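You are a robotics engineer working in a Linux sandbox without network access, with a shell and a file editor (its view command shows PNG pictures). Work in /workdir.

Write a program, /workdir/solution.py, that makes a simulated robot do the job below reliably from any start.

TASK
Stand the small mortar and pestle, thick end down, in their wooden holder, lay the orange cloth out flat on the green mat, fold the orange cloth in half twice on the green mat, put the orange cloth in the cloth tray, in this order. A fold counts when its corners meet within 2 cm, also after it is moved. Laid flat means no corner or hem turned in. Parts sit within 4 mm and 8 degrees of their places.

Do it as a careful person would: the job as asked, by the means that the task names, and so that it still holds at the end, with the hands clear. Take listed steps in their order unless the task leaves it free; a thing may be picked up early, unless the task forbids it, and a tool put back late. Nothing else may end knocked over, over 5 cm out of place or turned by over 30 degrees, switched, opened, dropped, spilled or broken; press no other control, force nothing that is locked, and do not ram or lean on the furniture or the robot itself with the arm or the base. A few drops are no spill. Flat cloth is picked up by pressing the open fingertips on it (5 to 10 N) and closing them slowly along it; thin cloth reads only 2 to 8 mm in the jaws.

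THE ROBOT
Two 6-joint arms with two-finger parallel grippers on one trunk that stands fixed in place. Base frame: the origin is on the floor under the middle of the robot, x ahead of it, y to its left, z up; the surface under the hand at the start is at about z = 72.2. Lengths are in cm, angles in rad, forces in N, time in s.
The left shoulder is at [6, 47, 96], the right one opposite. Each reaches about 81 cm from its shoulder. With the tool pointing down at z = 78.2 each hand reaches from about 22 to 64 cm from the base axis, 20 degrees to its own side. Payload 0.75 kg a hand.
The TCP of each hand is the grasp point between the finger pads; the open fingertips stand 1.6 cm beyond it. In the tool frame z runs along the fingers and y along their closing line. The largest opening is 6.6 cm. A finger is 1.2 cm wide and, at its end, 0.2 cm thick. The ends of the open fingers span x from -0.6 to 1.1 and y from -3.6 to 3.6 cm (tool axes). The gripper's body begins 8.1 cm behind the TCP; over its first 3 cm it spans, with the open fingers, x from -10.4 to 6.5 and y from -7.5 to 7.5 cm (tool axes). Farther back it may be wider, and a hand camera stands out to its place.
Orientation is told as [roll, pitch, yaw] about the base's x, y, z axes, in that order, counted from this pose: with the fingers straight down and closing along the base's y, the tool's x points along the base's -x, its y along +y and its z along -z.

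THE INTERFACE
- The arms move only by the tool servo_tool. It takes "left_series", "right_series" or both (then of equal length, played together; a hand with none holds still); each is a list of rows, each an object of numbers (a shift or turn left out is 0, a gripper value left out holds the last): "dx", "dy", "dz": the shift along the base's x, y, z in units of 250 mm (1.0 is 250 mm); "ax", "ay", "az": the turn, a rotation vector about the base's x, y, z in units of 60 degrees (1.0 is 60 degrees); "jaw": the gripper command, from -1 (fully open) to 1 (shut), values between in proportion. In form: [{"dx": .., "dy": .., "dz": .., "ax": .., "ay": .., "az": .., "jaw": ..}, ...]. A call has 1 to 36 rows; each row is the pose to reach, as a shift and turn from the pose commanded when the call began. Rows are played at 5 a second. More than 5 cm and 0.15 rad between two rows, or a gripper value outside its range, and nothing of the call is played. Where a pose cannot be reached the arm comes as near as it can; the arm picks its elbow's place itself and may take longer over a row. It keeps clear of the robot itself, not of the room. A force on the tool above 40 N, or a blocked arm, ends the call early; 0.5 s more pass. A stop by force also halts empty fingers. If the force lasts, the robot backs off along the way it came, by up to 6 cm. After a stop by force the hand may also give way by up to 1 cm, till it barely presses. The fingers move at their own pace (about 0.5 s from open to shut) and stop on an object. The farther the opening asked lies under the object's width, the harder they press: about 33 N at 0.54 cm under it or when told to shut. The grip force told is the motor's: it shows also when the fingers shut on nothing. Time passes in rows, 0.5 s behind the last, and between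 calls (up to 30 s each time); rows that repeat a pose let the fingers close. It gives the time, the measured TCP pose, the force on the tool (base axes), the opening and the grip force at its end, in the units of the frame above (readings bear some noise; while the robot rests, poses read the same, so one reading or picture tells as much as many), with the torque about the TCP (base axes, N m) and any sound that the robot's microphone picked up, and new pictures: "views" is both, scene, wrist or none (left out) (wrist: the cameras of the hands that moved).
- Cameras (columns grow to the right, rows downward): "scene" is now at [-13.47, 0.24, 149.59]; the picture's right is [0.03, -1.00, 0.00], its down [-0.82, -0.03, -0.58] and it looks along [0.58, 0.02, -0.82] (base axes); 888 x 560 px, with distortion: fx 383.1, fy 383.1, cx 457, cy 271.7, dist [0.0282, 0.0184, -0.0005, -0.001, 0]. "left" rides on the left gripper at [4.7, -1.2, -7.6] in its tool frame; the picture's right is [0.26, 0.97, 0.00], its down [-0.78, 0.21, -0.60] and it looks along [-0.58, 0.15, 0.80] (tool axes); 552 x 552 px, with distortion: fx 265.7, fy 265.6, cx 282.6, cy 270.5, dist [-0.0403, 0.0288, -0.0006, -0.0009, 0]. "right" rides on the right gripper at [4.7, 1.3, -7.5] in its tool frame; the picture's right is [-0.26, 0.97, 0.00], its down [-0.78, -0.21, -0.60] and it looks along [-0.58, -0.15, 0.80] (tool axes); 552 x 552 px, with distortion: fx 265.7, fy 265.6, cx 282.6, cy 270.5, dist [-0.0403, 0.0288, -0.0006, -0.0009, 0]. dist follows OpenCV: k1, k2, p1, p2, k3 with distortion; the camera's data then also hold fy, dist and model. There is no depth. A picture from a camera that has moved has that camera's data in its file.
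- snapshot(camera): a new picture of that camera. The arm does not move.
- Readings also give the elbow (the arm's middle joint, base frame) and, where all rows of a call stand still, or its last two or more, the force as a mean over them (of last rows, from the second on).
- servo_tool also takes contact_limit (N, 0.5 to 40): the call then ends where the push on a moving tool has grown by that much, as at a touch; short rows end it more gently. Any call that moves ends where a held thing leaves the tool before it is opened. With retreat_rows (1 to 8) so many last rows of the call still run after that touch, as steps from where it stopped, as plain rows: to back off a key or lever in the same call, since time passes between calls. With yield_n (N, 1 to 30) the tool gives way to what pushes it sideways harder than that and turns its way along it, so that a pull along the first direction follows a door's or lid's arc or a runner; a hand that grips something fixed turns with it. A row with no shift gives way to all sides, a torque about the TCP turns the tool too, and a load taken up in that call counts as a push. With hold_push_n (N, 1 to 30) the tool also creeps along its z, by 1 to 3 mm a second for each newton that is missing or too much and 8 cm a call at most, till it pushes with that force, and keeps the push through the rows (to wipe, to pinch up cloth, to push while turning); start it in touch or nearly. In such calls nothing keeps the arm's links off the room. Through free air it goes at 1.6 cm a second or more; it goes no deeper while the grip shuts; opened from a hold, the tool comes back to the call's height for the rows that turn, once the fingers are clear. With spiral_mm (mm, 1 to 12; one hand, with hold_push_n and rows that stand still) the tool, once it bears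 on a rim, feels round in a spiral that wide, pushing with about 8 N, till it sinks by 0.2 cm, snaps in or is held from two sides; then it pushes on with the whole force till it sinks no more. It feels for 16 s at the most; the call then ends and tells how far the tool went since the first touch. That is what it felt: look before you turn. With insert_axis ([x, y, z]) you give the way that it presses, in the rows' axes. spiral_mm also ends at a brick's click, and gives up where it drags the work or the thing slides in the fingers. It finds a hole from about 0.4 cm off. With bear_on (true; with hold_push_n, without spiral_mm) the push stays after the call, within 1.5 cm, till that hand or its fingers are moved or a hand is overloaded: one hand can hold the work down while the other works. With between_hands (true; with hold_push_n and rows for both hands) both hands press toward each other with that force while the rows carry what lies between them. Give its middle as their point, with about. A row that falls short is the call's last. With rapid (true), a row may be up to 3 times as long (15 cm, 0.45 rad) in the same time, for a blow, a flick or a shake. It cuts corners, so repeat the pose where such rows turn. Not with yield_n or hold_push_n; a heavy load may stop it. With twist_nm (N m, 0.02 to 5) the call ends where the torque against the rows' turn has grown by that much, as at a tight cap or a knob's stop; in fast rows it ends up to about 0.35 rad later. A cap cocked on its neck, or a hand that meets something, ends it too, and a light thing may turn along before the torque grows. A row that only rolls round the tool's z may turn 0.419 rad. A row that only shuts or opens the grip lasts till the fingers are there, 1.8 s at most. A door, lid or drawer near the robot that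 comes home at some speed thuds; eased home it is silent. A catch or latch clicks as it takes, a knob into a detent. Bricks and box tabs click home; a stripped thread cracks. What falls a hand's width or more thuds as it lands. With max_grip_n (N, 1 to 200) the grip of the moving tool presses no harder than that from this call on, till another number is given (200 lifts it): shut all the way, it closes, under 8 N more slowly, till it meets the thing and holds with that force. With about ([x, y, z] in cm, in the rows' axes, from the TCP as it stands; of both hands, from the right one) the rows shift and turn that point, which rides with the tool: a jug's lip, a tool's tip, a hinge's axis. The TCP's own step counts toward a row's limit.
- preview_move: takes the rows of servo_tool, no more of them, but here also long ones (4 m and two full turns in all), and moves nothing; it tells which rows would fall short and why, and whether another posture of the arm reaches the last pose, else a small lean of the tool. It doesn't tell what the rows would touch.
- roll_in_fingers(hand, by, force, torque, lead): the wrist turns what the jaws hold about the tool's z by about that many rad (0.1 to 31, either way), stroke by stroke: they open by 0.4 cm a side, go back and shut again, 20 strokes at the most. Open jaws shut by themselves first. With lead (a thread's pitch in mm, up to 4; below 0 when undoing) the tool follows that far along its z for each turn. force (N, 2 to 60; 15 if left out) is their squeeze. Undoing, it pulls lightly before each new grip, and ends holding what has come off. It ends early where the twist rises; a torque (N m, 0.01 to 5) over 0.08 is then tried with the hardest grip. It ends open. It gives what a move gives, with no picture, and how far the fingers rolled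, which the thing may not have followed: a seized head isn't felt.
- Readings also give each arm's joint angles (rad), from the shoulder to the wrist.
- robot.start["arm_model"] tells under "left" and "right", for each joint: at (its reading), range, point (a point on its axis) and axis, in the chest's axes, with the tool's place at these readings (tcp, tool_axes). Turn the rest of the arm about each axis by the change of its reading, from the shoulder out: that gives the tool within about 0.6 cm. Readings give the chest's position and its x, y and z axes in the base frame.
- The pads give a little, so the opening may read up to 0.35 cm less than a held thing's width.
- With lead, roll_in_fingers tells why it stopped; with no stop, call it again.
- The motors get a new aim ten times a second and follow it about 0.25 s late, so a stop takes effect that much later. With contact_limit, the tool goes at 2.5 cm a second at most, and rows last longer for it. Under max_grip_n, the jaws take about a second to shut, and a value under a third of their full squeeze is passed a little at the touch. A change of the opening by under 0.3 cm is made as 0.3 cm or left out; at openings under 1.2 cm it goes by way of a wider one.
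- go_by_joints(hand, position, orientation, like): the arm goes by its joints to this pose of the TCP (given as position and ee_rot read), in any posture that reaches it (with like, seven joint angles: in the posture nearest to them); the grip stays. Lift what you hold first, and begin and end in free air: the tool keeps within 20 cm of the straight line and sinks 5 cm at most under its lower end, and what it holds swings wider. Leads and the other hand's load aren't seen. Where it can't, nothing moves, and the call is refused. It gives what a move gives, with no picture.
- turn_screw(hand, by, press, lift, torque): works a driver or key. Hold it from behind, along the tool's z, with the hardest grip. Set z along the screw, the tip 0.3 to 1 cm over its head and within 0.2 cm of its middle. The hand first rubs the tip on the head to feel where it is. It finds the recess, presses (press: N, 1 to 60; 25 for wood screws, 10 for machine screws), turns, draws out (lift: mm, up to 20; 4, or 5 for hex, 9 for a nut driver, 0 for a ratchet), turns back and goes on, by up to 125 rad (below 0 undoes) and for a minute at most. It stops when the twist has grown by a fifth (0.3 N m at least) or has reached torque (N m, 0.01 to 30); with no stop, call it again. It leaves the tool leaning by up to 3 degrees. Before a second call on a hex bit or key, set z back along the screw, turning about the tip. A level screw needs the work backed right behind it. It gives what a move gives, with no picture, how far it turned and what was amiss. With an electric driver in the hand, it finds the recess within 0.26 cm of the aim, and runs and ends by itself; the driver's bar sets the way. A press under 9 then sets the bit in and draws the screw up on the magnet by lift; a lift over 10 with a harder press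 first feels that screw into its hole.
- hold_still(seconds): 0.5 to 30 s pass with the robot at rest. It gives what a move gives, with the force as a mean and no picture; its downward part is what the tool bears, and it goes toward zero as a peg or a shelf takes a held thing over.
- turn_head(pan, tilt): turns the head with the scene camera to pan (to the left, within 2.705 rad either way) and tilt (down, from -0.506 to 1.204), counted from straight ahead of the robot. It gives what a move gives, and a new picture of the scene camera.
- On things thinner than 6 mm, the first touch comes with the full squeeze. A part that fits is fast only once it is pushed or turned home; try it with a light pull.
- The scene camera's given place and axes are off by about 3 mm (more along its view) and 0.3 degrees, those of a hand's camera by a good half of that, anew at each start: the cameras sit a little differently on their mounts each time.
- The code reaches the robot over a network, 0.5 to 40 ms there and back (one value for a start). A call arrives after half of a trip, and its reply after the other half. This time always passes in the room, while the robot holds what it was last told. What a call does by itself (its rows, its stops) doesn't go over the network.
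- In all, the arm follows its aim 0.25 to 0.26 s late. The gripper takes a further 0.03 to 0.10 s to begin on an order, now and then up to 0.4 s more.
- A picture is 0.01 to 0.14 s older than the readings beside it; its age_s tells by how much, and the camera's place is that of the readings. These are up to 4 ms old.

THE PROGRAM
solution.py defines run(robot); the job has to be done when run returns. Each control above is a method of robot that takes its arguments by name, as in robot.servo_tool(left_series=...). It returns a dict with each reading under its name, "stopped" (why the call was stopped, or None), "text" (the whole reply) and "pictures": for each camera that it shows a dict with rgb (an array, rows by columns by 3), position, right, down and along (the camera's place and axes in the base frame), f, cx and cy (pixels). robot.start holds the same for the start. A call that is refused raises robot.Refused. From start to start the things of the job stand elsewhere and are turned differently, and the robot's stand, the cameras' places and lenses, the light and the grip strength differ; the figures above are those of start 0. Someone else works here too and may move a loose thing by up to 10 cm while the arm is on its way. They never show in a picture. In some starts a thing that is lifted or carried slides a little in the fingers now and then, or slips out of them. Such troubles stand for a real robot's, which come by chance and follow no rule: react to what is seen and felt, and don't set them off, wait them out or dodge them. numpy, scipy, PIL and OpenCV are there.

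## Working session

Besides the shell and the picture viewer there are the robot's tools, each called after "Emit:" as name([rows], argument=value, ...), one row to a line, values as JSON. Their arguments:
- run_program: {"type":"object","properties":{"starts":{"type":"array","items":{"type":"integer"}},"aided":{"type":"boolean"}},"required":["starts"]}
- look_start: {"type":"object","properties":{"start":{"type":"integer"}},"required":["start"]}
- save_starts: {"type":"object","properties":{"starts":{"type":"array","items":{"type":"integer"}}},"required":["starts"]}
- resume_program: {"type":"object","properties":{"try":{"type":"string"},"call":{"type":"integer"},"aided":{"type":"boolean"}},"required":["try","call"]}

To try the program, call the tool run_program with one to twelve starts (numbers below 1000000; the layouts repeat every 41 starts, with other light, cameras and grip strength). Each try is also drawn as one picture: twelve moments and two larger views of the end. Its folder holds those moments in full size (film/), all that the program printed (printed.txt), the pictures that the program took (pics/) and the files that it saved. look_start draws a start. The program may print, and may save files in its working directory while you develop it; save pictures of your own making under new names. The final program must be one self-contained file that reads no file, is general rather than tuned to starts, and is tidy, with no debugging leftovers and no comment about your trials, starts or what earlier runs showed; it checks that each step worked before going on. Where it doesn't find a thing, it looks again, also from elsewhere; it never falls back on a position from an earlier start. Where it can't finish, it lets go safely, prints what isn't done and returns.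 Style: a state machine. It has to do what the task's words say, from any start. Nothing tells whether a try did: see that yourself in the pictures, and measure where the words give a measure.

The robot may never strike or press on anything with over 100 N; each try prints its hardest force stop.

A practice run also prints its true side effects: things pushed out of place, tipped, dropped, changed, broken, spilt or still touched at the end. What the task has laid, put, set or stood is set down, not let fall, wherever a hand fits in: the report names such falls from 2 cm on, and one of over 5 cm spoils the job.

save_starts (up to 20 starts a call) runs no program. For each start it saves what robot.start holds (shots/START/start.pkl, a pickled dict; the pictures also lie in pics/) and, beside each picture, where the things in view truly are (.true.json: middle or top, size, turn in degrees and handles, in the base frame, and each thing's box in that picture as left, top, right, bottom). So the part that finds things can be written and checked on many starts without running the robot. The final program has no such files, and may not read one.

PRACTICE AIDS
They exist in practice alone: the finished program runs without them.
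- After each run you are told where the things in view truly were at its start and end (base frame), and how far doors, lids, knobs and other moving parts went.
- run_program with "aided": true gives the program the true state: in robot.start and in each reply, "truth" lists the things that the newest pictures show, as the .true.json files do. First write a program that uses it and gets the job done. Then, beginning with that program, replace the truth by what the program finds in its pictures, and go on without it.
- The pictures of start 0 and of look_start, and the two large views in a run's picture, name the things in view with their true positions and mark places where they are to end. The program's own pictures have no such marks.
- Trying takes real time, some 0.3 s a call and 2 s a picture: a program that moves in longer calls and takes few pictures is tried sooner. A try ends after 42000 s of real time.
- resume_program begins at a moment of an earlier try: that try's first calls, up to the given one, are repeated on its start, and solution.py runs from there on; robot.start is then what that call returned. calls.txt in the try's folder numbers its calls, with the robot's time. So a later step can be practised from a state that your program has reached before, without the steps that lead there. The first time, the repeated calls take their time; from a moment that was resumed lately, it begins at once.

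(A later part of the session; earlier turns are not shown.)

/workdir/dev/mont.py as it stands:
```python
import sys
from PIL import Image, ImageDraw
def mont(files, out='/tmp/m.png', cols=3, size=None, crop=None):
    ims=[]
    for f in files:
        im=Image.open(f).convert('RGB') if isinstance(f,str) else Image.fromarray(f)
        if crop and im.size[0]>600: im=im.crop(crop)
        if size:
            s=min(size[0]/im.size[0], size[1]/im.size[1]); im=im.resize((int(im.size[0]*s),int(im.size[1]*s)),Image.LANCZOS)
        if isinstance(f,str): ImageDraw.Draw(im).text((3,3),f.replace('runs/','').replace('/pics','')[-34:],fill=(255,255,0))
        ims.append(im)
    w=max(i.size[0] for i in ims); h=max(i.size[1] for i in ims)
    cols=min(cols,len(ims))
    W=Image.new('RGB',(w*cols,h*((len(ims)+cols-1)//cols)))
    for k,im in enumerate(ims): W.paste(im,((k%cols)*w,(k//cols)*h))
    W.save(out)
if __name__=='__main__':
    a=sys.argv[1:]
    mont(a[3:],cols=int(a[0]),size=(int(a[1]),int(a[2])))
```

```bash
cd /workdir; cat src/60_handle.py
```

```text
# ---------------------------------------------------------------- handling the cloth

LAYER = 0.2
BITE = 2.6
HOVER = 7.0
OVERHANG = 0.9
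DEEP_OVERHANG = 2.4
PINCH_FORCE = 5.0
SLIDE_FORCE = 3.0
PRESS_DRIFT = 0.3
HEM_SLACK = 0.35
NEAR_HEM_X = 27.2
NEAR_END_X = 30.0


class Pinch:
    """A hold on a hem by a tip: one fingertip presses the cloth, and its hem climbs the other as they close."""

    GAP = 0.7
    DRAWN_TO = 2.0

    def __init__(self, hand, tip, along, out, layers, inset):
        self.hand, self.tip, self.along, self.out = hand, tip, along, out
        self.layers, self.bite, self.overhang = layers, BITE, OVERHANG
        self.hem = tip + along * inset
        self.lean, self.facing = 0.0, 1

    @property
    def opening(self):
        return self.bite + self.GAP

    @property
    def spot(self):
        """Where the fingers meet."""
        return self.hem + self.out * (self.GAP - self.DRAWN_TO)

    def posed(self, xy, z, tilt, angle=0.0):
        """The hand's pose with the hem turned by an angle and the fingers tilted toward the way out."""
        usual = -0.8 * SIDE[self.hand]
        yaw = usual + wrap(bearing(self.facing * self.along) - usual)
        return pose(xy, z, yaw + angle, turned(self.lean * self.along + tilt * self.out, angle))

    def closing(self, opening):
        """The pose in which one fingertip is on the table and the other on the pressed cloth."""
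        tilt = (0.15 * self.layers - 0.05) / max(opening, 1.5)
        middle = self.spot + self.out * min(opening / 2, self.DRAWN_TO - opening / 2)
        return self.posed(middle, MAT_Z + LAYER + 0.4 * self.lean, -tilt)

    def as_ramp(self, xy, height, opening=FULL_OPENING):
        """The pose in which the outer fingertip is in a place and its finger slopes, with the inner one above."""
        middle = self.posed(xy, MAT_Z + height, -0.55)
        across = tool_axes(middle)[:, 1]
        middle[:3] += across * np.sign(across[2]) * opening / 2
        return middle

    def lifted(self, inward, height):
        return self.posed(self.spot - inward * self.out, MAT_Z + height, 0.0)

    def nearest_poses(self):
        """How near the hand may come to the hem's other end, on the cloth and above it."""
        return [shifted(backed_off(self.closing(0.0), by), 0.6 * self.along) for by in (0, HOVER)]

    def fits(self, rig, bench, most_lean=0.5, spare=0.5):
        """Leans the hand along the hem till it reaches and has room; tells whether that worked."""
        arm = rig.arms[self.hand]
        least_lean = self.lean if self.lean > 0.1 else -most_lean
        for self.lean in sorted(np.arange(least_lean, most_lean, 0.04), key=lambda lean: abs(lean - self.lean)):
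            poses = [raised(self.closing(opening), -0.3) for opening in (self.opening, self.DRAWN_TO, 0.0)]
            if all(bench.has_room(each, self.opening, spare=spare - 0.5)
                   and arm.can_take(shifted(each, spare * arm.outward(each))) for each in poses):
                return True
        return False

    def aim(self, view, bench):
        """Moves the pinch to where a close picture shows its tip and hem."""
        tip = tip_near(view, bench, self.tip)
        if tip is not None:
            self.tip, self.hem = tip, self.hem + tip - self.tip
        self.hem = hem_near(view, bench, self.hem, self.out)


def inset_at(angle):
    """How far from a tip of this angle the inner fingertip is still on the cloth."""
    return 1.2 + BITE / np.tan(np.clip(angle, 0.8, np.pi / 2))


def squaring(pair):
    """The turn that brings two pinches abreast of each other."""
    return -bearing(left_of(pair[0].along))


def side_pinches(rig, bench, ends, layers, insets):
    """Pinches at both ends of a side that runs counter-clockwise round the cloth, left hand's first, or None."""
    way = unit(ends[1] - ends[0])
    for lean, *facings in product((0.05, 0.2, 0.28, 0.36, 0.45), (1, -1), (1, -1)):
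        for hands in [HANDS] * int(way[1] < 0.2) + [HANDS[::-1]] * int(way[1] > -0.2):
            pair = sorted((Pinch(hand, tip, along, -left_of(way), layers, inset)
                           for hand, tip, along, inset in zip(hands, ends, (way, -way), insets)),
                          key=lambda pinch: pinch.hand)
            for pinch, facing in zip(pair, facings):
                pinch.facing, pinch.lean = facing, lean
            if all(abs(pinch.closing(0.0)[3] + squaring(pair)) < 2 and pinch.fits(rig, bench) for pinch in pair) \
                    and all(map(hands_apart, product(*(pinch.nearest_poses() for pinch in pair)))):
                return pair
    return None


def astride(rig, bench, hands, places, way, z, ignoring=("cloth",)):
    """A hand and its pose at the first place, with level fingertips that close along a way and suit all places."""
    for lean, hand, half in product(sorted(0.05 * np.arange(-13, 14), key=abs), hands, (0, np.pi)):
        usual = -0.8 * SIDE[hand]
        yaw = usual + wrap(wrap(bearing(left_of(way)) - usual, np.pi) + half)
        poses = [pose(xy, z + 0.4 * abs(lean), yaw, lean * left_of(way)) for xy in places]
        if all(bench.has_room(each, FULL_OPENING, ignoring)
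               and rig.arms[hand].can_take(each + pose((0, 0), -0.5, 0, tilt * way))
               for each in poses for tilt in (0.0, 0.08)):
            return hand, poses[0]
    return None, None


def touch_down(rig, starts, opening):
    """Brings the fingertips down on the cloth."""
    far = any(norm((rig.arms[hand].goal - start)[:3]) > 9 for hand, start in starts.items())
    travel(rig, {hand: [backed_off(start, 10)] * far + [raised(start, 3.5)] for hand, start in starts.items()},
           openings=dict.fromkeys(starts, opening))
    rig.move({hand: raised(start, 0.1) for hand, start in starts.items()}, speed=6, touching=True)


def work_fingers(rig, posing, openings, force):
    """Takes pressed fingertips through a series of openings; posing gives each hand's pose for an opening."""
    end = openings[-1]
    openings = np.pad(openings, (3, 2), "edge")
    tracks = {}
    for hand, pose_at in posing.items():
        aims = rig.arms[hand].commands([pose_at(each) for each in np.r_[openings[1:], end]], pressing=True)
        tracks[hand] = [(*aim, each) for aim, each in zip(aims, openings)]
    if rig.play(tracks, hold_push_n=force):
        rig.grip(dict.fromkeys(posing, end), steps=1 + int(end))
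    for hand, pose_at in posing.items():
        rig.arms[hand].goal = pose_at(end)


def hover_over(rig, bench, pinches):
    """Brings the open hands above their pinches and aims these from there."""
    hovers = {pinch.hand: backed_off(pinch.closing(pinch.opening), HOVER) for pinch in pinches}
    travel(rig, {hand: [raised(hover, np.clip(rig.arms[hand].goal[2] - hover[2], 0, 5)), hover]
                 for hand, hover in hovers.items()}, openings=dict.fromkeys(hovers, FULL_OPENING))
    for pinch in pinches:
        pinch.aim(rig.look(pinch.hand), bench)


def take_hems(rig, bench, pinches):
    """Pinches hems and lifts them a little; a hand that comes up empty tries again with a larger bite."""
    for _ in range(4):
        hover_over(rig, bench, pinches)
        for pinch in pinches:
            if not pinch.fits(rig, bench, 0.7, spare=0.0):
                raise Trouble("there is no room to take the cloth")
        opening = pinches[0].opening
        touch_down(rig, {pinch.hand: pinch.closing(opening) for pinch in pinches}, opening)
        work_fingers(rig, {pinch.hand: pinch.closing for pinch in pinches}, np.linspace(opening, 0, 9), PINCH_FORCE)
        for pinch in pinches:
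            drift = (rig.arms[pinch.hand].measured()[:2] - pinch.spot) @ pinch.along
            pinch.hem = pinch.hem + (max(drift, 0.0) + HEM_SLACK) * pinch.along
        lifted = reachable(rig, {pinch.hand: raised(pinch.closing(0.0), 2.5) for pinch in pinches})
        for _ in range(3):
            if not rig.move(lifted, speed=8):
                break
        pinches = [pinch for pinch in pinches if not holds(rig, pinch.hand)]
        if not pinches:
            return
        for pinch in pinches:
            pinch.bite += 0.35
    raise Trouble("the fingers do not get hold of the cloth")


def take_pleat(rig, bench, outline):
    """Pinches the cloth up wherever the open fingertips find room on it, in the tray too."""
    places = places_inside(outline, 2.0, 2.0)
    places = places[np.abs(bench.gap("tray", places)) > 5]
    for xy, way in product(places[np.argsort(-depth_inside(outline, places))[:12]], CIRCLE[:60:15]):
        hand, start = astride(rig, bench, HANDS, [xy], way, bench.floor(xy) + 2 * LAYER, ("cloth", "tray"))
        if hand:
            touch_down(rig, {hand: start}, FULL_OPENING)
            work_fingers(rig, {hand: lambda opening: start}, np.linspace(FULL_OPENING, 0, 12), PINCH_FORCE)
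            return carry(rig, {hand: raised(start, 8)}, speed=8)
    raise Trouble("no part of the cloth is within reach")


def gauge_holds(rig, bench, pinches, corners, usual_overhangs):
    """Draws the cloth taut, to feel how far apart its hem lets the hands go and to see how much they have gathered."""
    taut = {pinch.hand: shifted(pinch.lifted(-1.8, 1.6), -1.3 * pinch.along) for pinch in pinches}
    rig.move(reachable(rig, taut), speed=4, touching=True)
    outline = cloth_outline(rig.look("scene"), bench)
    if outline is None:
        raise Trouble("the far hem is not in sight")
    far_corners, lengths = rectangle_of(outline)[[2, 1]], side_lengths(corners)[[2, 0]]
    for pinch, far, length, usual in zip(pinches, far_corners, lengths, usual_overhangs):
        fingers = rig.arms[pinch.hand].measured()[:2]
        gauged = np.clip(length - (fingers - far) @ pinch.out - 0.5, 0.5, 4.0)
        pinch.overhang = usual + 0.4 * (gauged - usual)
        shift = ((fingers - pinch.spot) @ pinch.along + HEM_SLACK) * pinch.along
        pinch.tip, pinch.hem = pinch.tip + shift, pinch.hem + shift


def iron(rig, bench, planted, way, layers):
    """Holds the cloth down with one fingertip while the other smooths its top layer along a way, if there is room."""
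    first = 1.3
    hands = sorted(HANDS, key=lambda hand: -SIDE[hand] * planted[1])
    middles = planted + np.outer((first, FULL_OPENING), way) / 2
    hand, start = astride(rig, bench, hands, middles, way, MAT_Z + layers * LAYER)

    def posed(opening):
        return shifted(start, way * (opening - first) / 2, way * 0.1 * layers / max(opening, 2.0))

    if hand:
        withdraw(rig, [OTHER[hand]])
        touch_down(rig, {hand: posed(first)}, first)
        work_fingers(rig, {hand: posed}, np.linspace(first, FULL_OPENING, 10), SLIDE_FORCE)
        travel(rig, {hand: raised(rig.arms[hand].goal, 3.5)})


def press_tip(rig, bench, tip, out):
    """Presses the top layer's tip down on the folded cloth with the shut fingers, coming from inside."""
    hand, down = astride(rig, bench, HANDS, [tip - 0.5 * out], out, MAT_Z + 4 * LAYER)
    if hand:
        withdraw(rig, [OTHER[hand]])
        travel(rig, {hand: down + pose(-out, 4)}, openings={hand: 0.0})
        rig.move({hand: [down + pose(-out, 1.5), raised(down, 0.1)]}, speed=4, touching=True)
        rig.grip({hand: 0.0}, steps=6, hold_push_n=SLIDE_FORCE)
        travel(rig, {hand: raised(down, 4)}, speed=6)


def carry(rig, paths, speed=14.0):
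    """Moves hands that hold the cloth, and makes sure that they still do."""
    paths = reachable(rig, paths)
    for _ in range(3):
        stopped = rig.move(paths, speed=speed)
        if not all(holds(rig, hand) for hand in paths):
            raise Trouble("the cloth slipped out of the fingers")
        if not stopped:
            return
        hand = next(iter(paths))
        nearest = np.argmin(norm(np.array(paths[hand])[:, :3] - rig.arms[hand].goal[:3]))
        paths = {hand: path[nearest:] for hand, path in paths.items()}
    raise Trouble(stopped)


def take_both_layers(rig, bench, corners):
    """Takes the near end of the once folded cloth by both corners, and returns the pinches.

    The right hand lifts the closed corner till the hems are taut, and the left slips a finger under both of them.
    """
    ahead = forward_of(corners)
    opened = Pinch("left", corners[3], -left_of(ahead), -ahead, 2, 3.6)
    closed = Pinch("right", corners[0], left_of(ahead), -ahead, 2, 1.5)
    opened.lean, closed.lean, closed.facing = 0.25, 0.26, -1
    take_hems(rig, bench, [closed])
    closed.lean = 0.45
    carry(rig, {"right": closed.lifted(0.5, 2.8)}, speed=8)
    hover_over(rig, bench, [opened])
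    tip = opened.tip
    drawn = ((tip - closed.tip) @ opened.along + side_lengths(corners)[3]) * opened.along
    for height in np.arange(4.6, 12.6, 0.85):
        carry(rig, {"right": closed.lifted(0.7 * height - 1, height)}, speed=8)
        tip = tip_near(rig.look("left"), bench, tip)
        if tip is None:
            raise Trouble("the open corner is not in sight")
        if (tip - opened.tip) @ opened.along > 1.05:
            break
    beside = tip + opened.along * 0.31 * ((rig.arms["right"].goal[:2] - tip) @ opened.along)
    before, under = beside - ahead, beside + ahead * ((opened.hem - beside) @ ahead + DEEP_OVERHANG)
    opened.tip, opened.hem, opened.overhang = opened.tip - drawn, opened.hem - drawn, DEEP_OVERHANG
    travel(rig, {"left": [opened.as_ramp(before - opened.along, 5), opened.as_ramp(before, 2.5),
                          opened.as_ramp(before, 0.6)]}, speed=8)
    travel(rig, {"left": opened.as_ramp(under, 0.6)}, speed=5)
    carry(rig, {"right": [closed.lifted(1.5, 4.5), closed.lifted(1.0, 2.5)]}, speed=8)
    travel(rig, {"left": opened.as_ramp(opened.hem + (DEEP_OVERHANG + 0.3) * ahead, 0.6)}, speed=5)
    shut = opened.as_ramp(opened.hem + DEEP_OVERHANG * ahead, 0.8, 0.0)
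    rig.move({"left": shut}, openings={"left": 0.0}, least_time=2)
    rig.grip({"left": 0.0}, steps=2)
    gauge_holds(rig, bench, (opened, closed), corners, (2.1, 1.0))
    gauge_layers(rig.look("left"), bench, opened)
    carry(rig, {pinch.hand: pinch.lifted(5.0, 10.0 - pinch.overhang) for pinch in (opened, closed)}, speed=8)
    if left_behind(rig.look("left"), opened):
        raise Trouble("one layer of the cloth was left behind")
    return opened, closed


def gauge_layers(view, bench, pinch):
    """Sees where the sides of two held layers run, and makes sure that they still lie on each other."""
    side = hem_near(view, bench, pinch.spot - 3 * pinch.along - 1.2 * pinch.out, -pinch.along)
    apart = edge_depths(view, side, np.array([-pinch.along, pinch.out]))[0]
    if apart > 1.35:
        raise Trouble("the layers of the cloth slid apart")
    pinch.tip = pinch.tip + ((side - pinch.tip) @ pinch.along + 0.4 * apart) * pinch.along
    pinch.overhang += 0.42 * (4.35 - (pinch.hem - side) @ pinch.along)


def left_behind(view, pinch):
    """Whether cloth still lies where a lifted hem has been."""
    places = pinch.hem + np.mgrid[-3:0:0.2, -3:4:0.2].reshape(2, -1).T @ [pinch.out, pinch.along]
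    return np.sum(sample(warmth(view), view.pixels_at(places, MAT_Z)) > 0.3) > 15


def drop_hems(rig, hands, way):
    """Opens the fingers just above the table and strokes the upright hems over, so that they fall flat."""
    starts = {hand: rig.arms[hand].goal for hand in hands}
    rig.move(reachable(rig, {hand: shifted(start, 0.5 * way) for hand, start in starts.items()}),
             openings=dict.fromkeys(hands, 1.6))
    rig.move(reachable(rig, {hand: shifted(start, (BITE + 1.4) * way, 0.1 * way) for hand, start in starts.items()}),
             speed=6)


def slip_out(rig, way):
    """Lifts the upper of the tilted fingers and draws the lower from under the hems, which sink flat."""
    starts = {hand: arm.goal for hand, arm in rig.arms.items()}
    travel(rig, {hand: start + pose(-0.55 * way, 0.55) for hand, start in starts.items()},
           openings=dict.fromkeys(HANDS, 1.6), least_time=0.6)
    travel(rig, {hand: start + pose(3 * way, 1.8) for hand, start in starts.items()}, speed=5)


def laying_curve(run, drop):
    """Ways gone and heights left along which a hanging cloth comes down stretched."""
    shares = np.linspace(0, 1, 9)
    return zip(run * shares, drop * (1 - shares ** 1.25) ** 0.8)


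def slide(rig, bench, outline, middle, goal, angle):
    """Slides the cloth under two fingertips so that its middle comes to the goal, turned by an angle."""
    spots = places_inside(outline, 2.6, 0.7) - middle
    furthest = bench.mat[0] + MAT_HALF[0] + 1 - norm(outline - middle).max()
    detour = min(0.0, furthest - (middle[0] + goal[0]) / 2) * min(1.0, abs(angle)) * AHEAD
    lead = 0.5 * unit(goal - middle) * AHEAD * (abs(angle) < 0.2)
    shares = np.linspace(0, 1, 7)
    middles = middle + np.outer(shares, goal - middle) + np.outer(np.sin(np.pi * shares), detour)

    def path_of(hand, lean, skew):
        arm = rig.arms[hand]
        way = SIDE[hand] * heading(np.pi / 2 - angle / 2 + skew) + lead
        for spot in spots[np.argsort(0.1 * norm(spots) - spots @ way)]:
            places = np.array([at + turned(spot, share * angle) for at, share in zip(middles, shares)])
            if norm(places - arm.shoulder[:2]).max() < 67 and places[:, 0].min() > DECK_X + 5:
                path = [arm.within_reach(pose(xy, MAT_Z + 2 * LAYER, yaw, lean * arm.outward(xy)))
                        for xy, yaw in zip(places, (shares - 0.5) * angle - 0.8 * SIDE[hand])]
                if all(bench.has_room(each, 0.0) for each in path):
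                    return path
        return None

    for lean, skew in product((0.3, 0.55, 0.8), (0.0, 0.9, -0.9)):
        paths = {hand: path_of(hand, lean, skew) for hand in HANDS}
        if all(paths.values()) and all(map(hands_apart, zip(*paths.values()))):
            break
    else:
        raise Trouble("the hands cannot slide the cloth from where it lies")
    shut = dict.fromkeys(HANDS, 0.0)
    touch_down(rig, {hand: path[0] for hand, path in paths.items()}, 0.0)
    rig.grip(shut, steps=2, hold_push_n=SLIDE_FORCE)
    taut = {hand: [shifted(each, -PRESS_DRIFT * rig.arms[hand].outward(each)) for each in path[1:]]
            for hand, path in paths.items()}
    rig.move(taut, speed=8, touching=True, hold_push_n=SLIDE_FORCE)
    withdraw(rig)


def twirl(rig, bench, middle, goal, angle):
    """Slides the folded cloth to the goal under the right hand's open fingertips, and turns it there."""
    arm = rig.arms["right"]
    yaw, z = bearing(arm.outward(middle)), bench.floor(middle) + 3 * LAYER
    stations = (middle, 0.0), (goal, 0.2), (goal, 1.0)
    path = reachable(rig, {"right": [pose(xy, z, yaw + share * angle) for xy, share in stations]})
    touch_down(rig, {"right": path["right"][0]}, FULL_OPENING)
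    rig.grip({"right": FULL_OPENING}, steps=2, hold_push_n=SLIDE_FORCE)
    rig.move(path, speed=8, touching=True, hold_push_n=SLIDE_FORCE)
```

```bash
cd /workdir/dev; cat q9.py; python3 q9.py 109_start150 0 2000; grep -c . ../runs/109_start150/log.txt; grep -E "STATE|state" ../runs/109_start150/log.txt | head -5
```

```text
from vw import *
import re
run,a,b=sys.argv[1],int(sys.argv[2]),int(sys.argv[3]); d='/workdir/runs/'+run
L=open(d+'/log.txt').read(); cks=[(int(m[1]),m[2]) for m in re.finditer(r'\[(\d+) .*checkpoint (\w+)',L)]; ims=[]
bench=ck(run,cks[-1][0])[0].bench
for (n,s),(n2,s2) in zip(cks,cks[1:]):
    if s!='judge_cloth' or not a<=n<=b: continue
    f=[f for k in range(n,n+4) for f in glob.glob(f'{d}/v/{k:03d}_scene.pkl')]
    if not f: continue
    v=load(f[0]); g=grid_round((42,4),(24,24),0.2,72.3); im=np.ascontiguousarray(sample(v.rgb,v.pixels(g)).transpose(1,0,2)[::-1,::-1])
    px=lambda p:(int(120-(p[1]-4)*5),int(120-(p[0]-42)*5))
    t=thing(v,'orange cloth')
    for c,col in zip(t['own_corners'],((255,0,0),(0,0,255),(255,255,255),(255,0,255))): cv2.circle(im,px(c),3,col,1)
    cv2.putText(im,f"{n} {s2[:6]} {t['lies_open']}",(2,234),0,0.55,(255,255,0),1); ims.append(im)
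mont(ims[:40],cols=8,size=(240,240))
655
```

View /tmp/m.png

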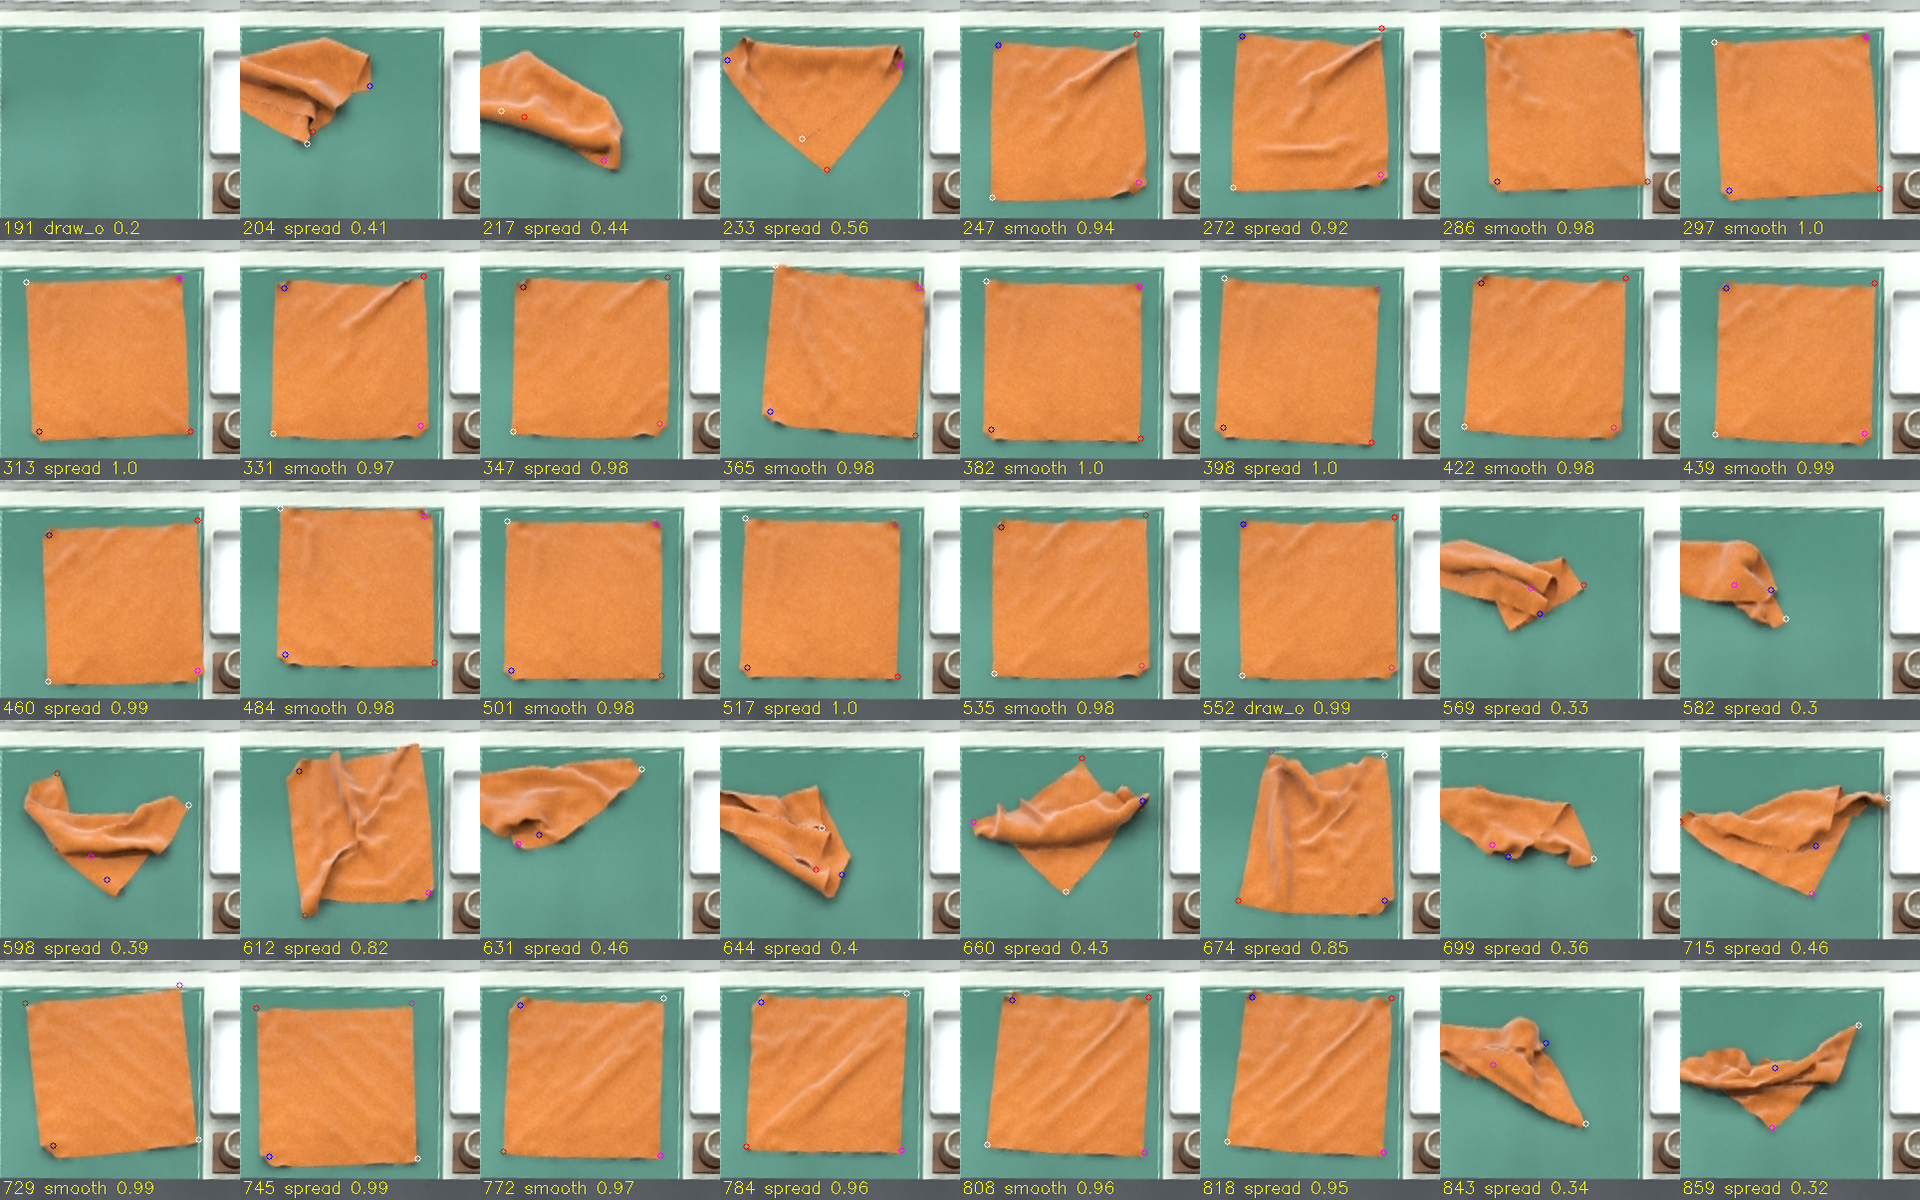

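```bash
cd /workdir/dev; python3 q9.py 109_start206 0 2000; cp /tmp/m.png /tmp/m206.png; python3 q9.py 109_start145 0 2000; cp /tmp/m.png /tmp/m145.png
```

```text
(no output)
```

View /tmp/m206.png

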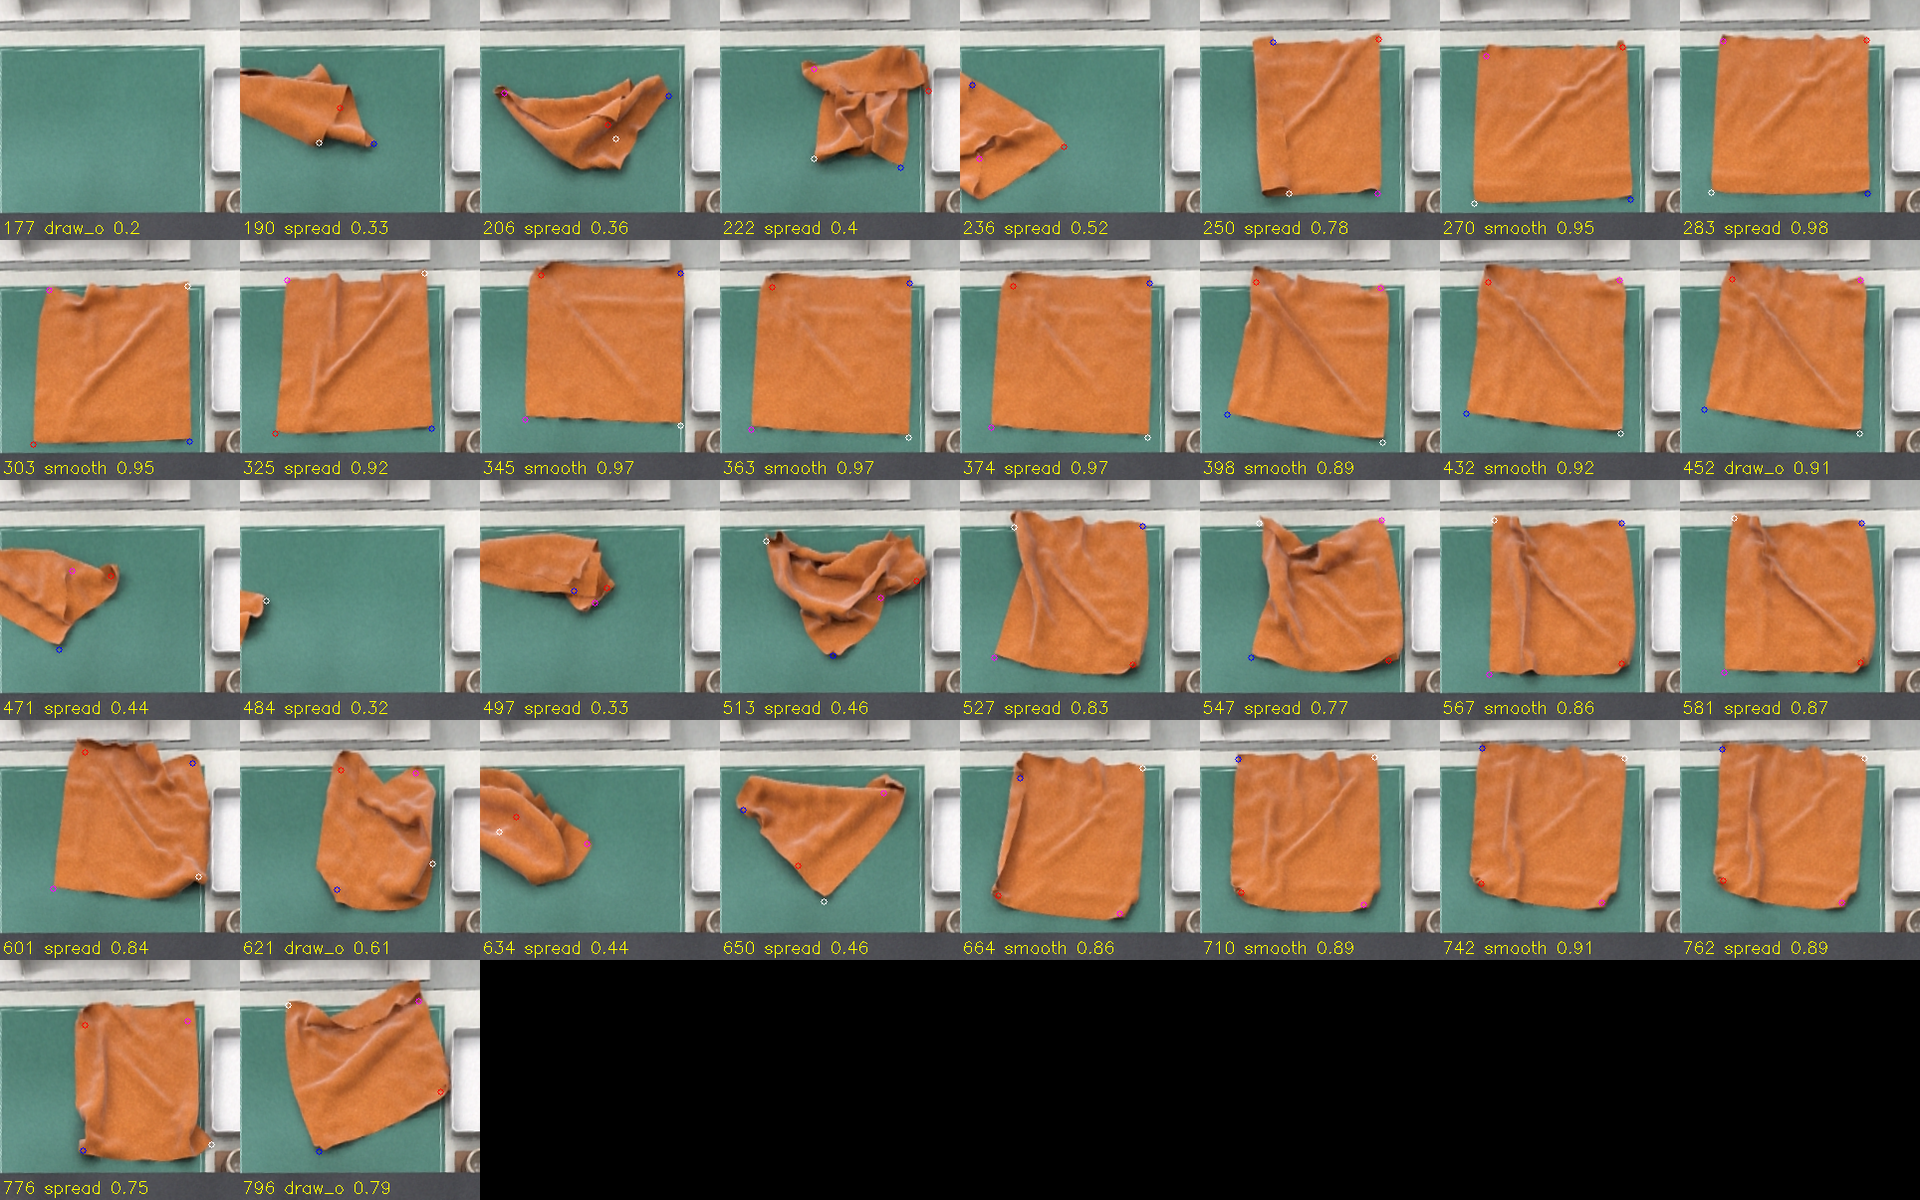

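View /tmp/m145.png

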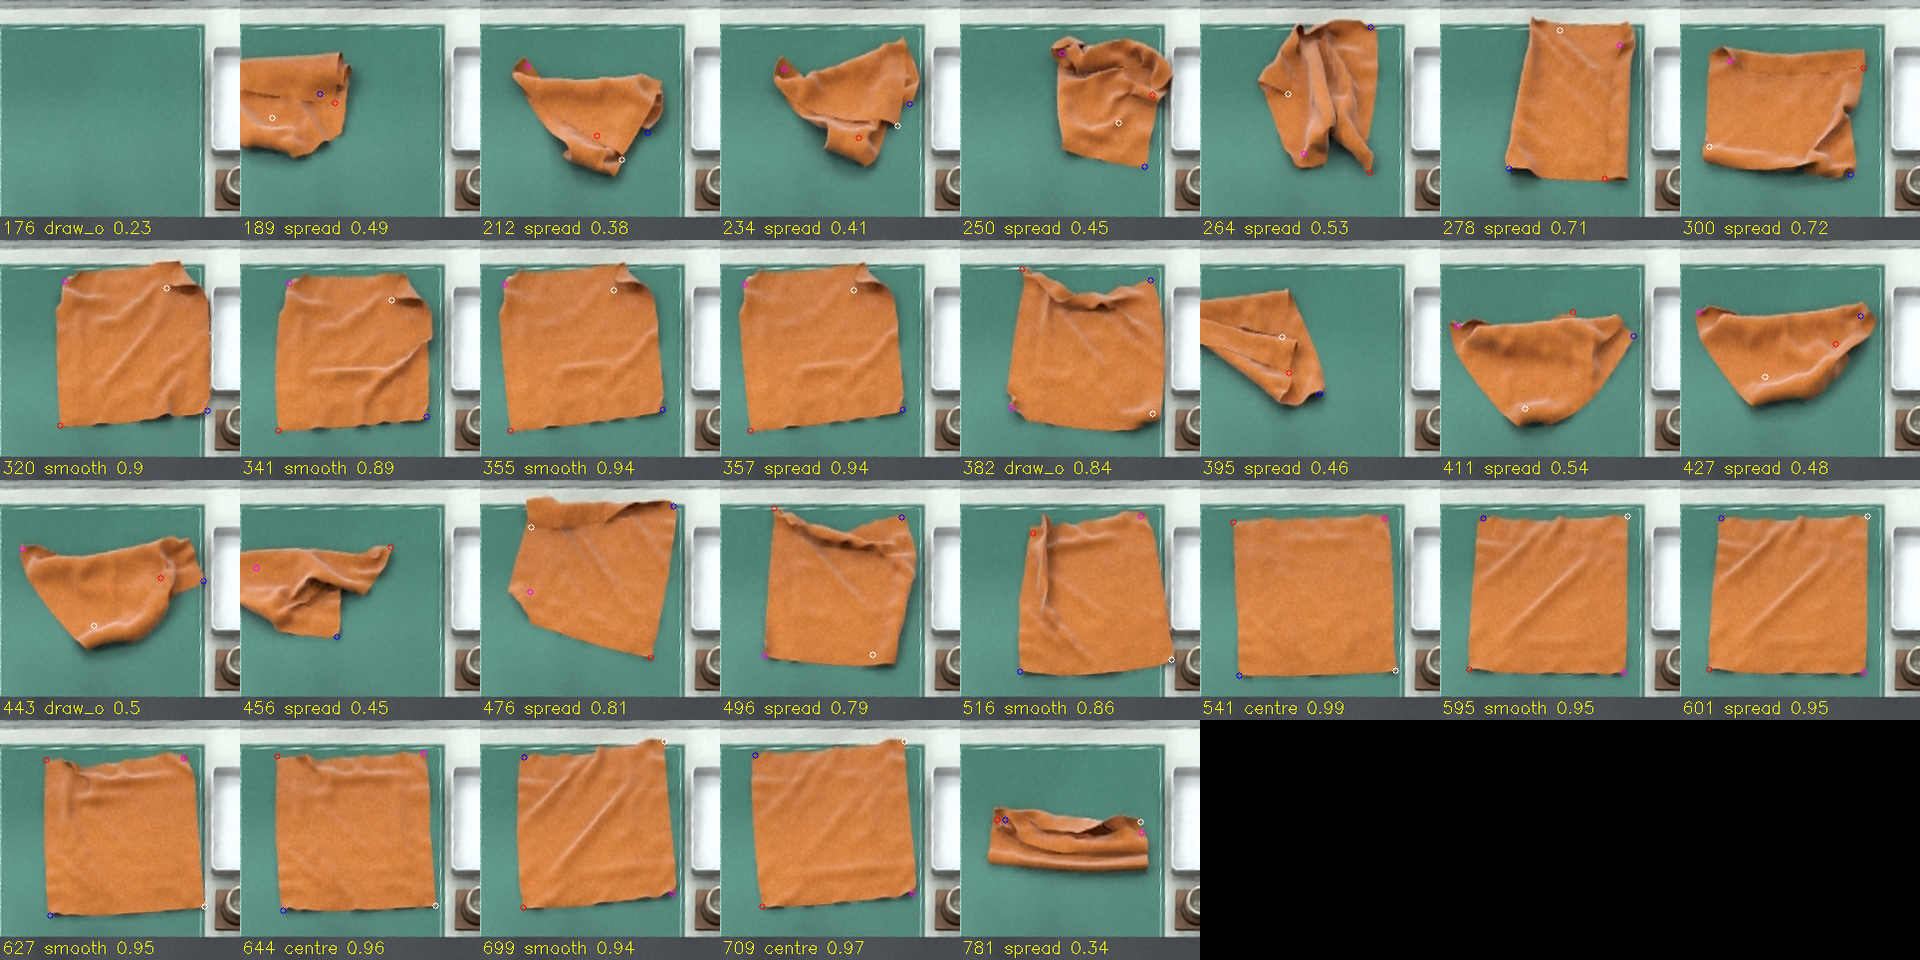

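```bash
cd /workdir/dev; cat vw.py; cat harness.py; cat e44.py; cat e48.py; cat b
```

```text
import sys,pickle,glob,os
sys.path.insert(0,'/workdir/dev')
from sol import *
import sol
from mont import mont
np.set_printoptions(precision=2, suppress=True, linewidth=200)
def load(f):
    d=pickle.load(open(f,'rb')); v=View.__new__(View); v.__dict__.update(d)
    v.rgb=np.ascontiguousarray(cv2.imdecode(d['rgb'],1)[...,::-1]); v.name=f.split('runs/')[-1].replace('/v/',' ').replace('.pkl','').replace('start','s'); return v
def views(run,pat='*'): return [load(f) for f in sorted(glob.glob(f'/workdir/runs/{run}/v/{pat}.pkl'))]
def thing(v,name): return next((t for t in (v.truth or []) if name in t['name']),None)
def pt(u): return tuple(int(round(float(a))) for a in np.clip(u,-5000,5000))
def shown(v,im=None,mark=True):
    im=v.rgb.copy() if im is None else im
    t=thing(v,'orange cloth')
    if t and mark:
        for i,u in enumerate(v.pixels(t['own_corners'])): cv2.circle(im,pt(u),2 if v.tool is None else 4,[(255,0,0),(0,0,255),(255,255,255),(255,0,255)][i],1)
    if v.tool is None:
        c=v.pixels([40,0,84]); r=v.focal[0]*0.42
        im=cv2.getRectSubPix(im,(int(2*r),int(2*r)),tuple(map(float,c))); im=cv2.resize(im,(552,552),interpolation=cv2.INTER_CUBIC)
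    cv2.putText(im,v.name,(4,540),0,0.7,(255,255,0),2); return im
class _U(pickle.Unpickler):
    def persistent_load(s,k): return None if k in('SPY','NOTHING') else getattr(sol,k)
def ck(run,n): return _U(open(glob.glob(f'/workdir/runs/{run}/ck/{n:03d}.pkl')[0],'rb')).load()
if __name__=='__main__':
    cols,size=int(sys.argv[1]),int(sys.argv[2])
    vs=[v for a in sys.argv[3:] for v in views(*a.split(':'))]
    mont([shown(v) for v in vs],cols=cols,size=(size,size))

# ---- development harness
import pickle as _pk, time as _tm, os as _os, glob as _gl, builtins as _bi, traceback as _tb
np.set_printoptions(precision=2, suppress=True, linewidth=200)
class Spy:
    def __init__(s, robot):
        s._r=robot; s.start=robot.start; s.Refused=robot.Refused; s.n=0; s.last=robot.start; s.truth=robot.start.get('truth')
        s.f=open('log.txt','w'); s.t0=_tm.time(); _os.makedirs('v',exist_ok=True); s.rig=None
    def say(s,*a):
        _bi.print(f"[{s.n} t={s.last.get('time_s',0):.0f} r={_tm.time()-s.t0:.0f}]",*a,file=s.f,flush=True)
    def __getattr__(s,name):
        def call(**kw):
            s.n+=1
            rep=getattr(s._r,name)(**kw); s.last={**s.last,'truth':None,**rep}
            if rep.get('truth'): s.truth=rep['truth']
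            if rep.get('stopped'): s.say('STOPPED',rep['stopped'])
            for l in rep['text'].split('\n'):
                if not l.startswith(('taken','stopped in','stops so','time_s','left_','right_','chest','head','left joints','right joints')) and l.strip(): s.say('TEXT',l[:200])
            with open('trace.txt','a') as f:
                _bi.print(s.n,name,rep.get('time_s'),*[f"| {h[0]} {rep.get(h+'_position')} F{rep.get(h+'_contact_force')} w{rep.get(h+'_grip_width')}" for h in HANDS if h+'_series' in kw],kw.get('camera',''),file=f)
            return rep
        return call
    def thing(s,name):
        return next((t for t in (s.truth or []) if name in t['name']),None)
SPY=None
NOTHING=None
def say(*a):
    if SPY: SPY.say(*a)
_look=Rig.look
def _spy_look(self,camera):
    v=_look(self,camera)
    d=dict(v.__dict__); d['rgb']=cv2.imencode('.png',v.rgb[...,::-1],[cv2.IMWRITE_PNG_COMPRESSION,1])[1]
    d['truth']=SPY.last.get('truth'); d['hands']={h:(a.measured(),a.width) for h,a in self.arms.items()}
    _pk.dump(d,open(f'v/{SPY.n:03d}_{camera}.pkl','wb'))
    return v
Rig.look=_spy_look
class _P(_pk.Pickler):
    def persistent_id(s,o):
        if isinstance(o,Spy): return 'SPY'
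        if '<locals>' in getattr(o,'__qualname__',''): return 'NOTHING'
        if isinstance(o,Piece): return o.name.upper()
        if isinstance(o,type) and globals().get(o.__name__) is o and o.__module__==Rig.__module__: return o.__name__
class _U(_pk.Unpickler):
    def persistent_load(s,k): return globals()[k]
def _key(rep): return '%s_%s_%s'%(*[ '%.0f'%sum(x*w for x,w in zip(rep[h+'_position'],(1,1,1))) for h in HANDS], '%.3f'%rep['head pan, tilt'][0])
def checkpoint(obj,tag):
    _os.makedirs('ck',exist_ok=True)
    _P(open(f'ck/{SPY.n:03d}.pkl','wb')).dump(obj); say('checkpoint',tag)
def restore(path):
    return _U(open(path,'rb')).load()
def run(robot):
    global SPY
    SPY=Spy(robot)
    try: main(SPY)
    except Exception:
        say(_tb.format_exc()[-900:]); _bi.print(_tb.format_exc()[-90:])
    say('end')
DEV_STATES=999; DEV_REAL=4800
def trayt(): 
    t=SPY.thing('cloth tray'); return t and (t.get('middle') or t.get('top'))
def main(robot):
    job,name=restore('/workdir/runs/103_start103/ck/390.pkl'); job.first_boxes={'tray':job.bench.boxes['tray']}
    state=job.check_tray
    while state.__name__!='lay_from_tip': state=job.step(state)
    job.step(state); state=job.put_in_tray
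    for k in range(2):
        say('DISP',job.tray_displaced(),_short(job.bench.boxes['tray'][:2]),trayt())
        if k==0:
            _g=job.rig.grip
            def g(*a,**k): r=_g(*a,**k); job.rig.look('scene'); job.rig.look('right'); say('TRAY',SPY.thing('cloth tray')); return r
            job.rig.grip=g; job.return_tray()
#!/bin/bash
cd /workdir; dev/build.sh dev/xcloth.py dev/xjob.py dev/xpiece.py dev/e34.py dev/e37.py "$@"
```

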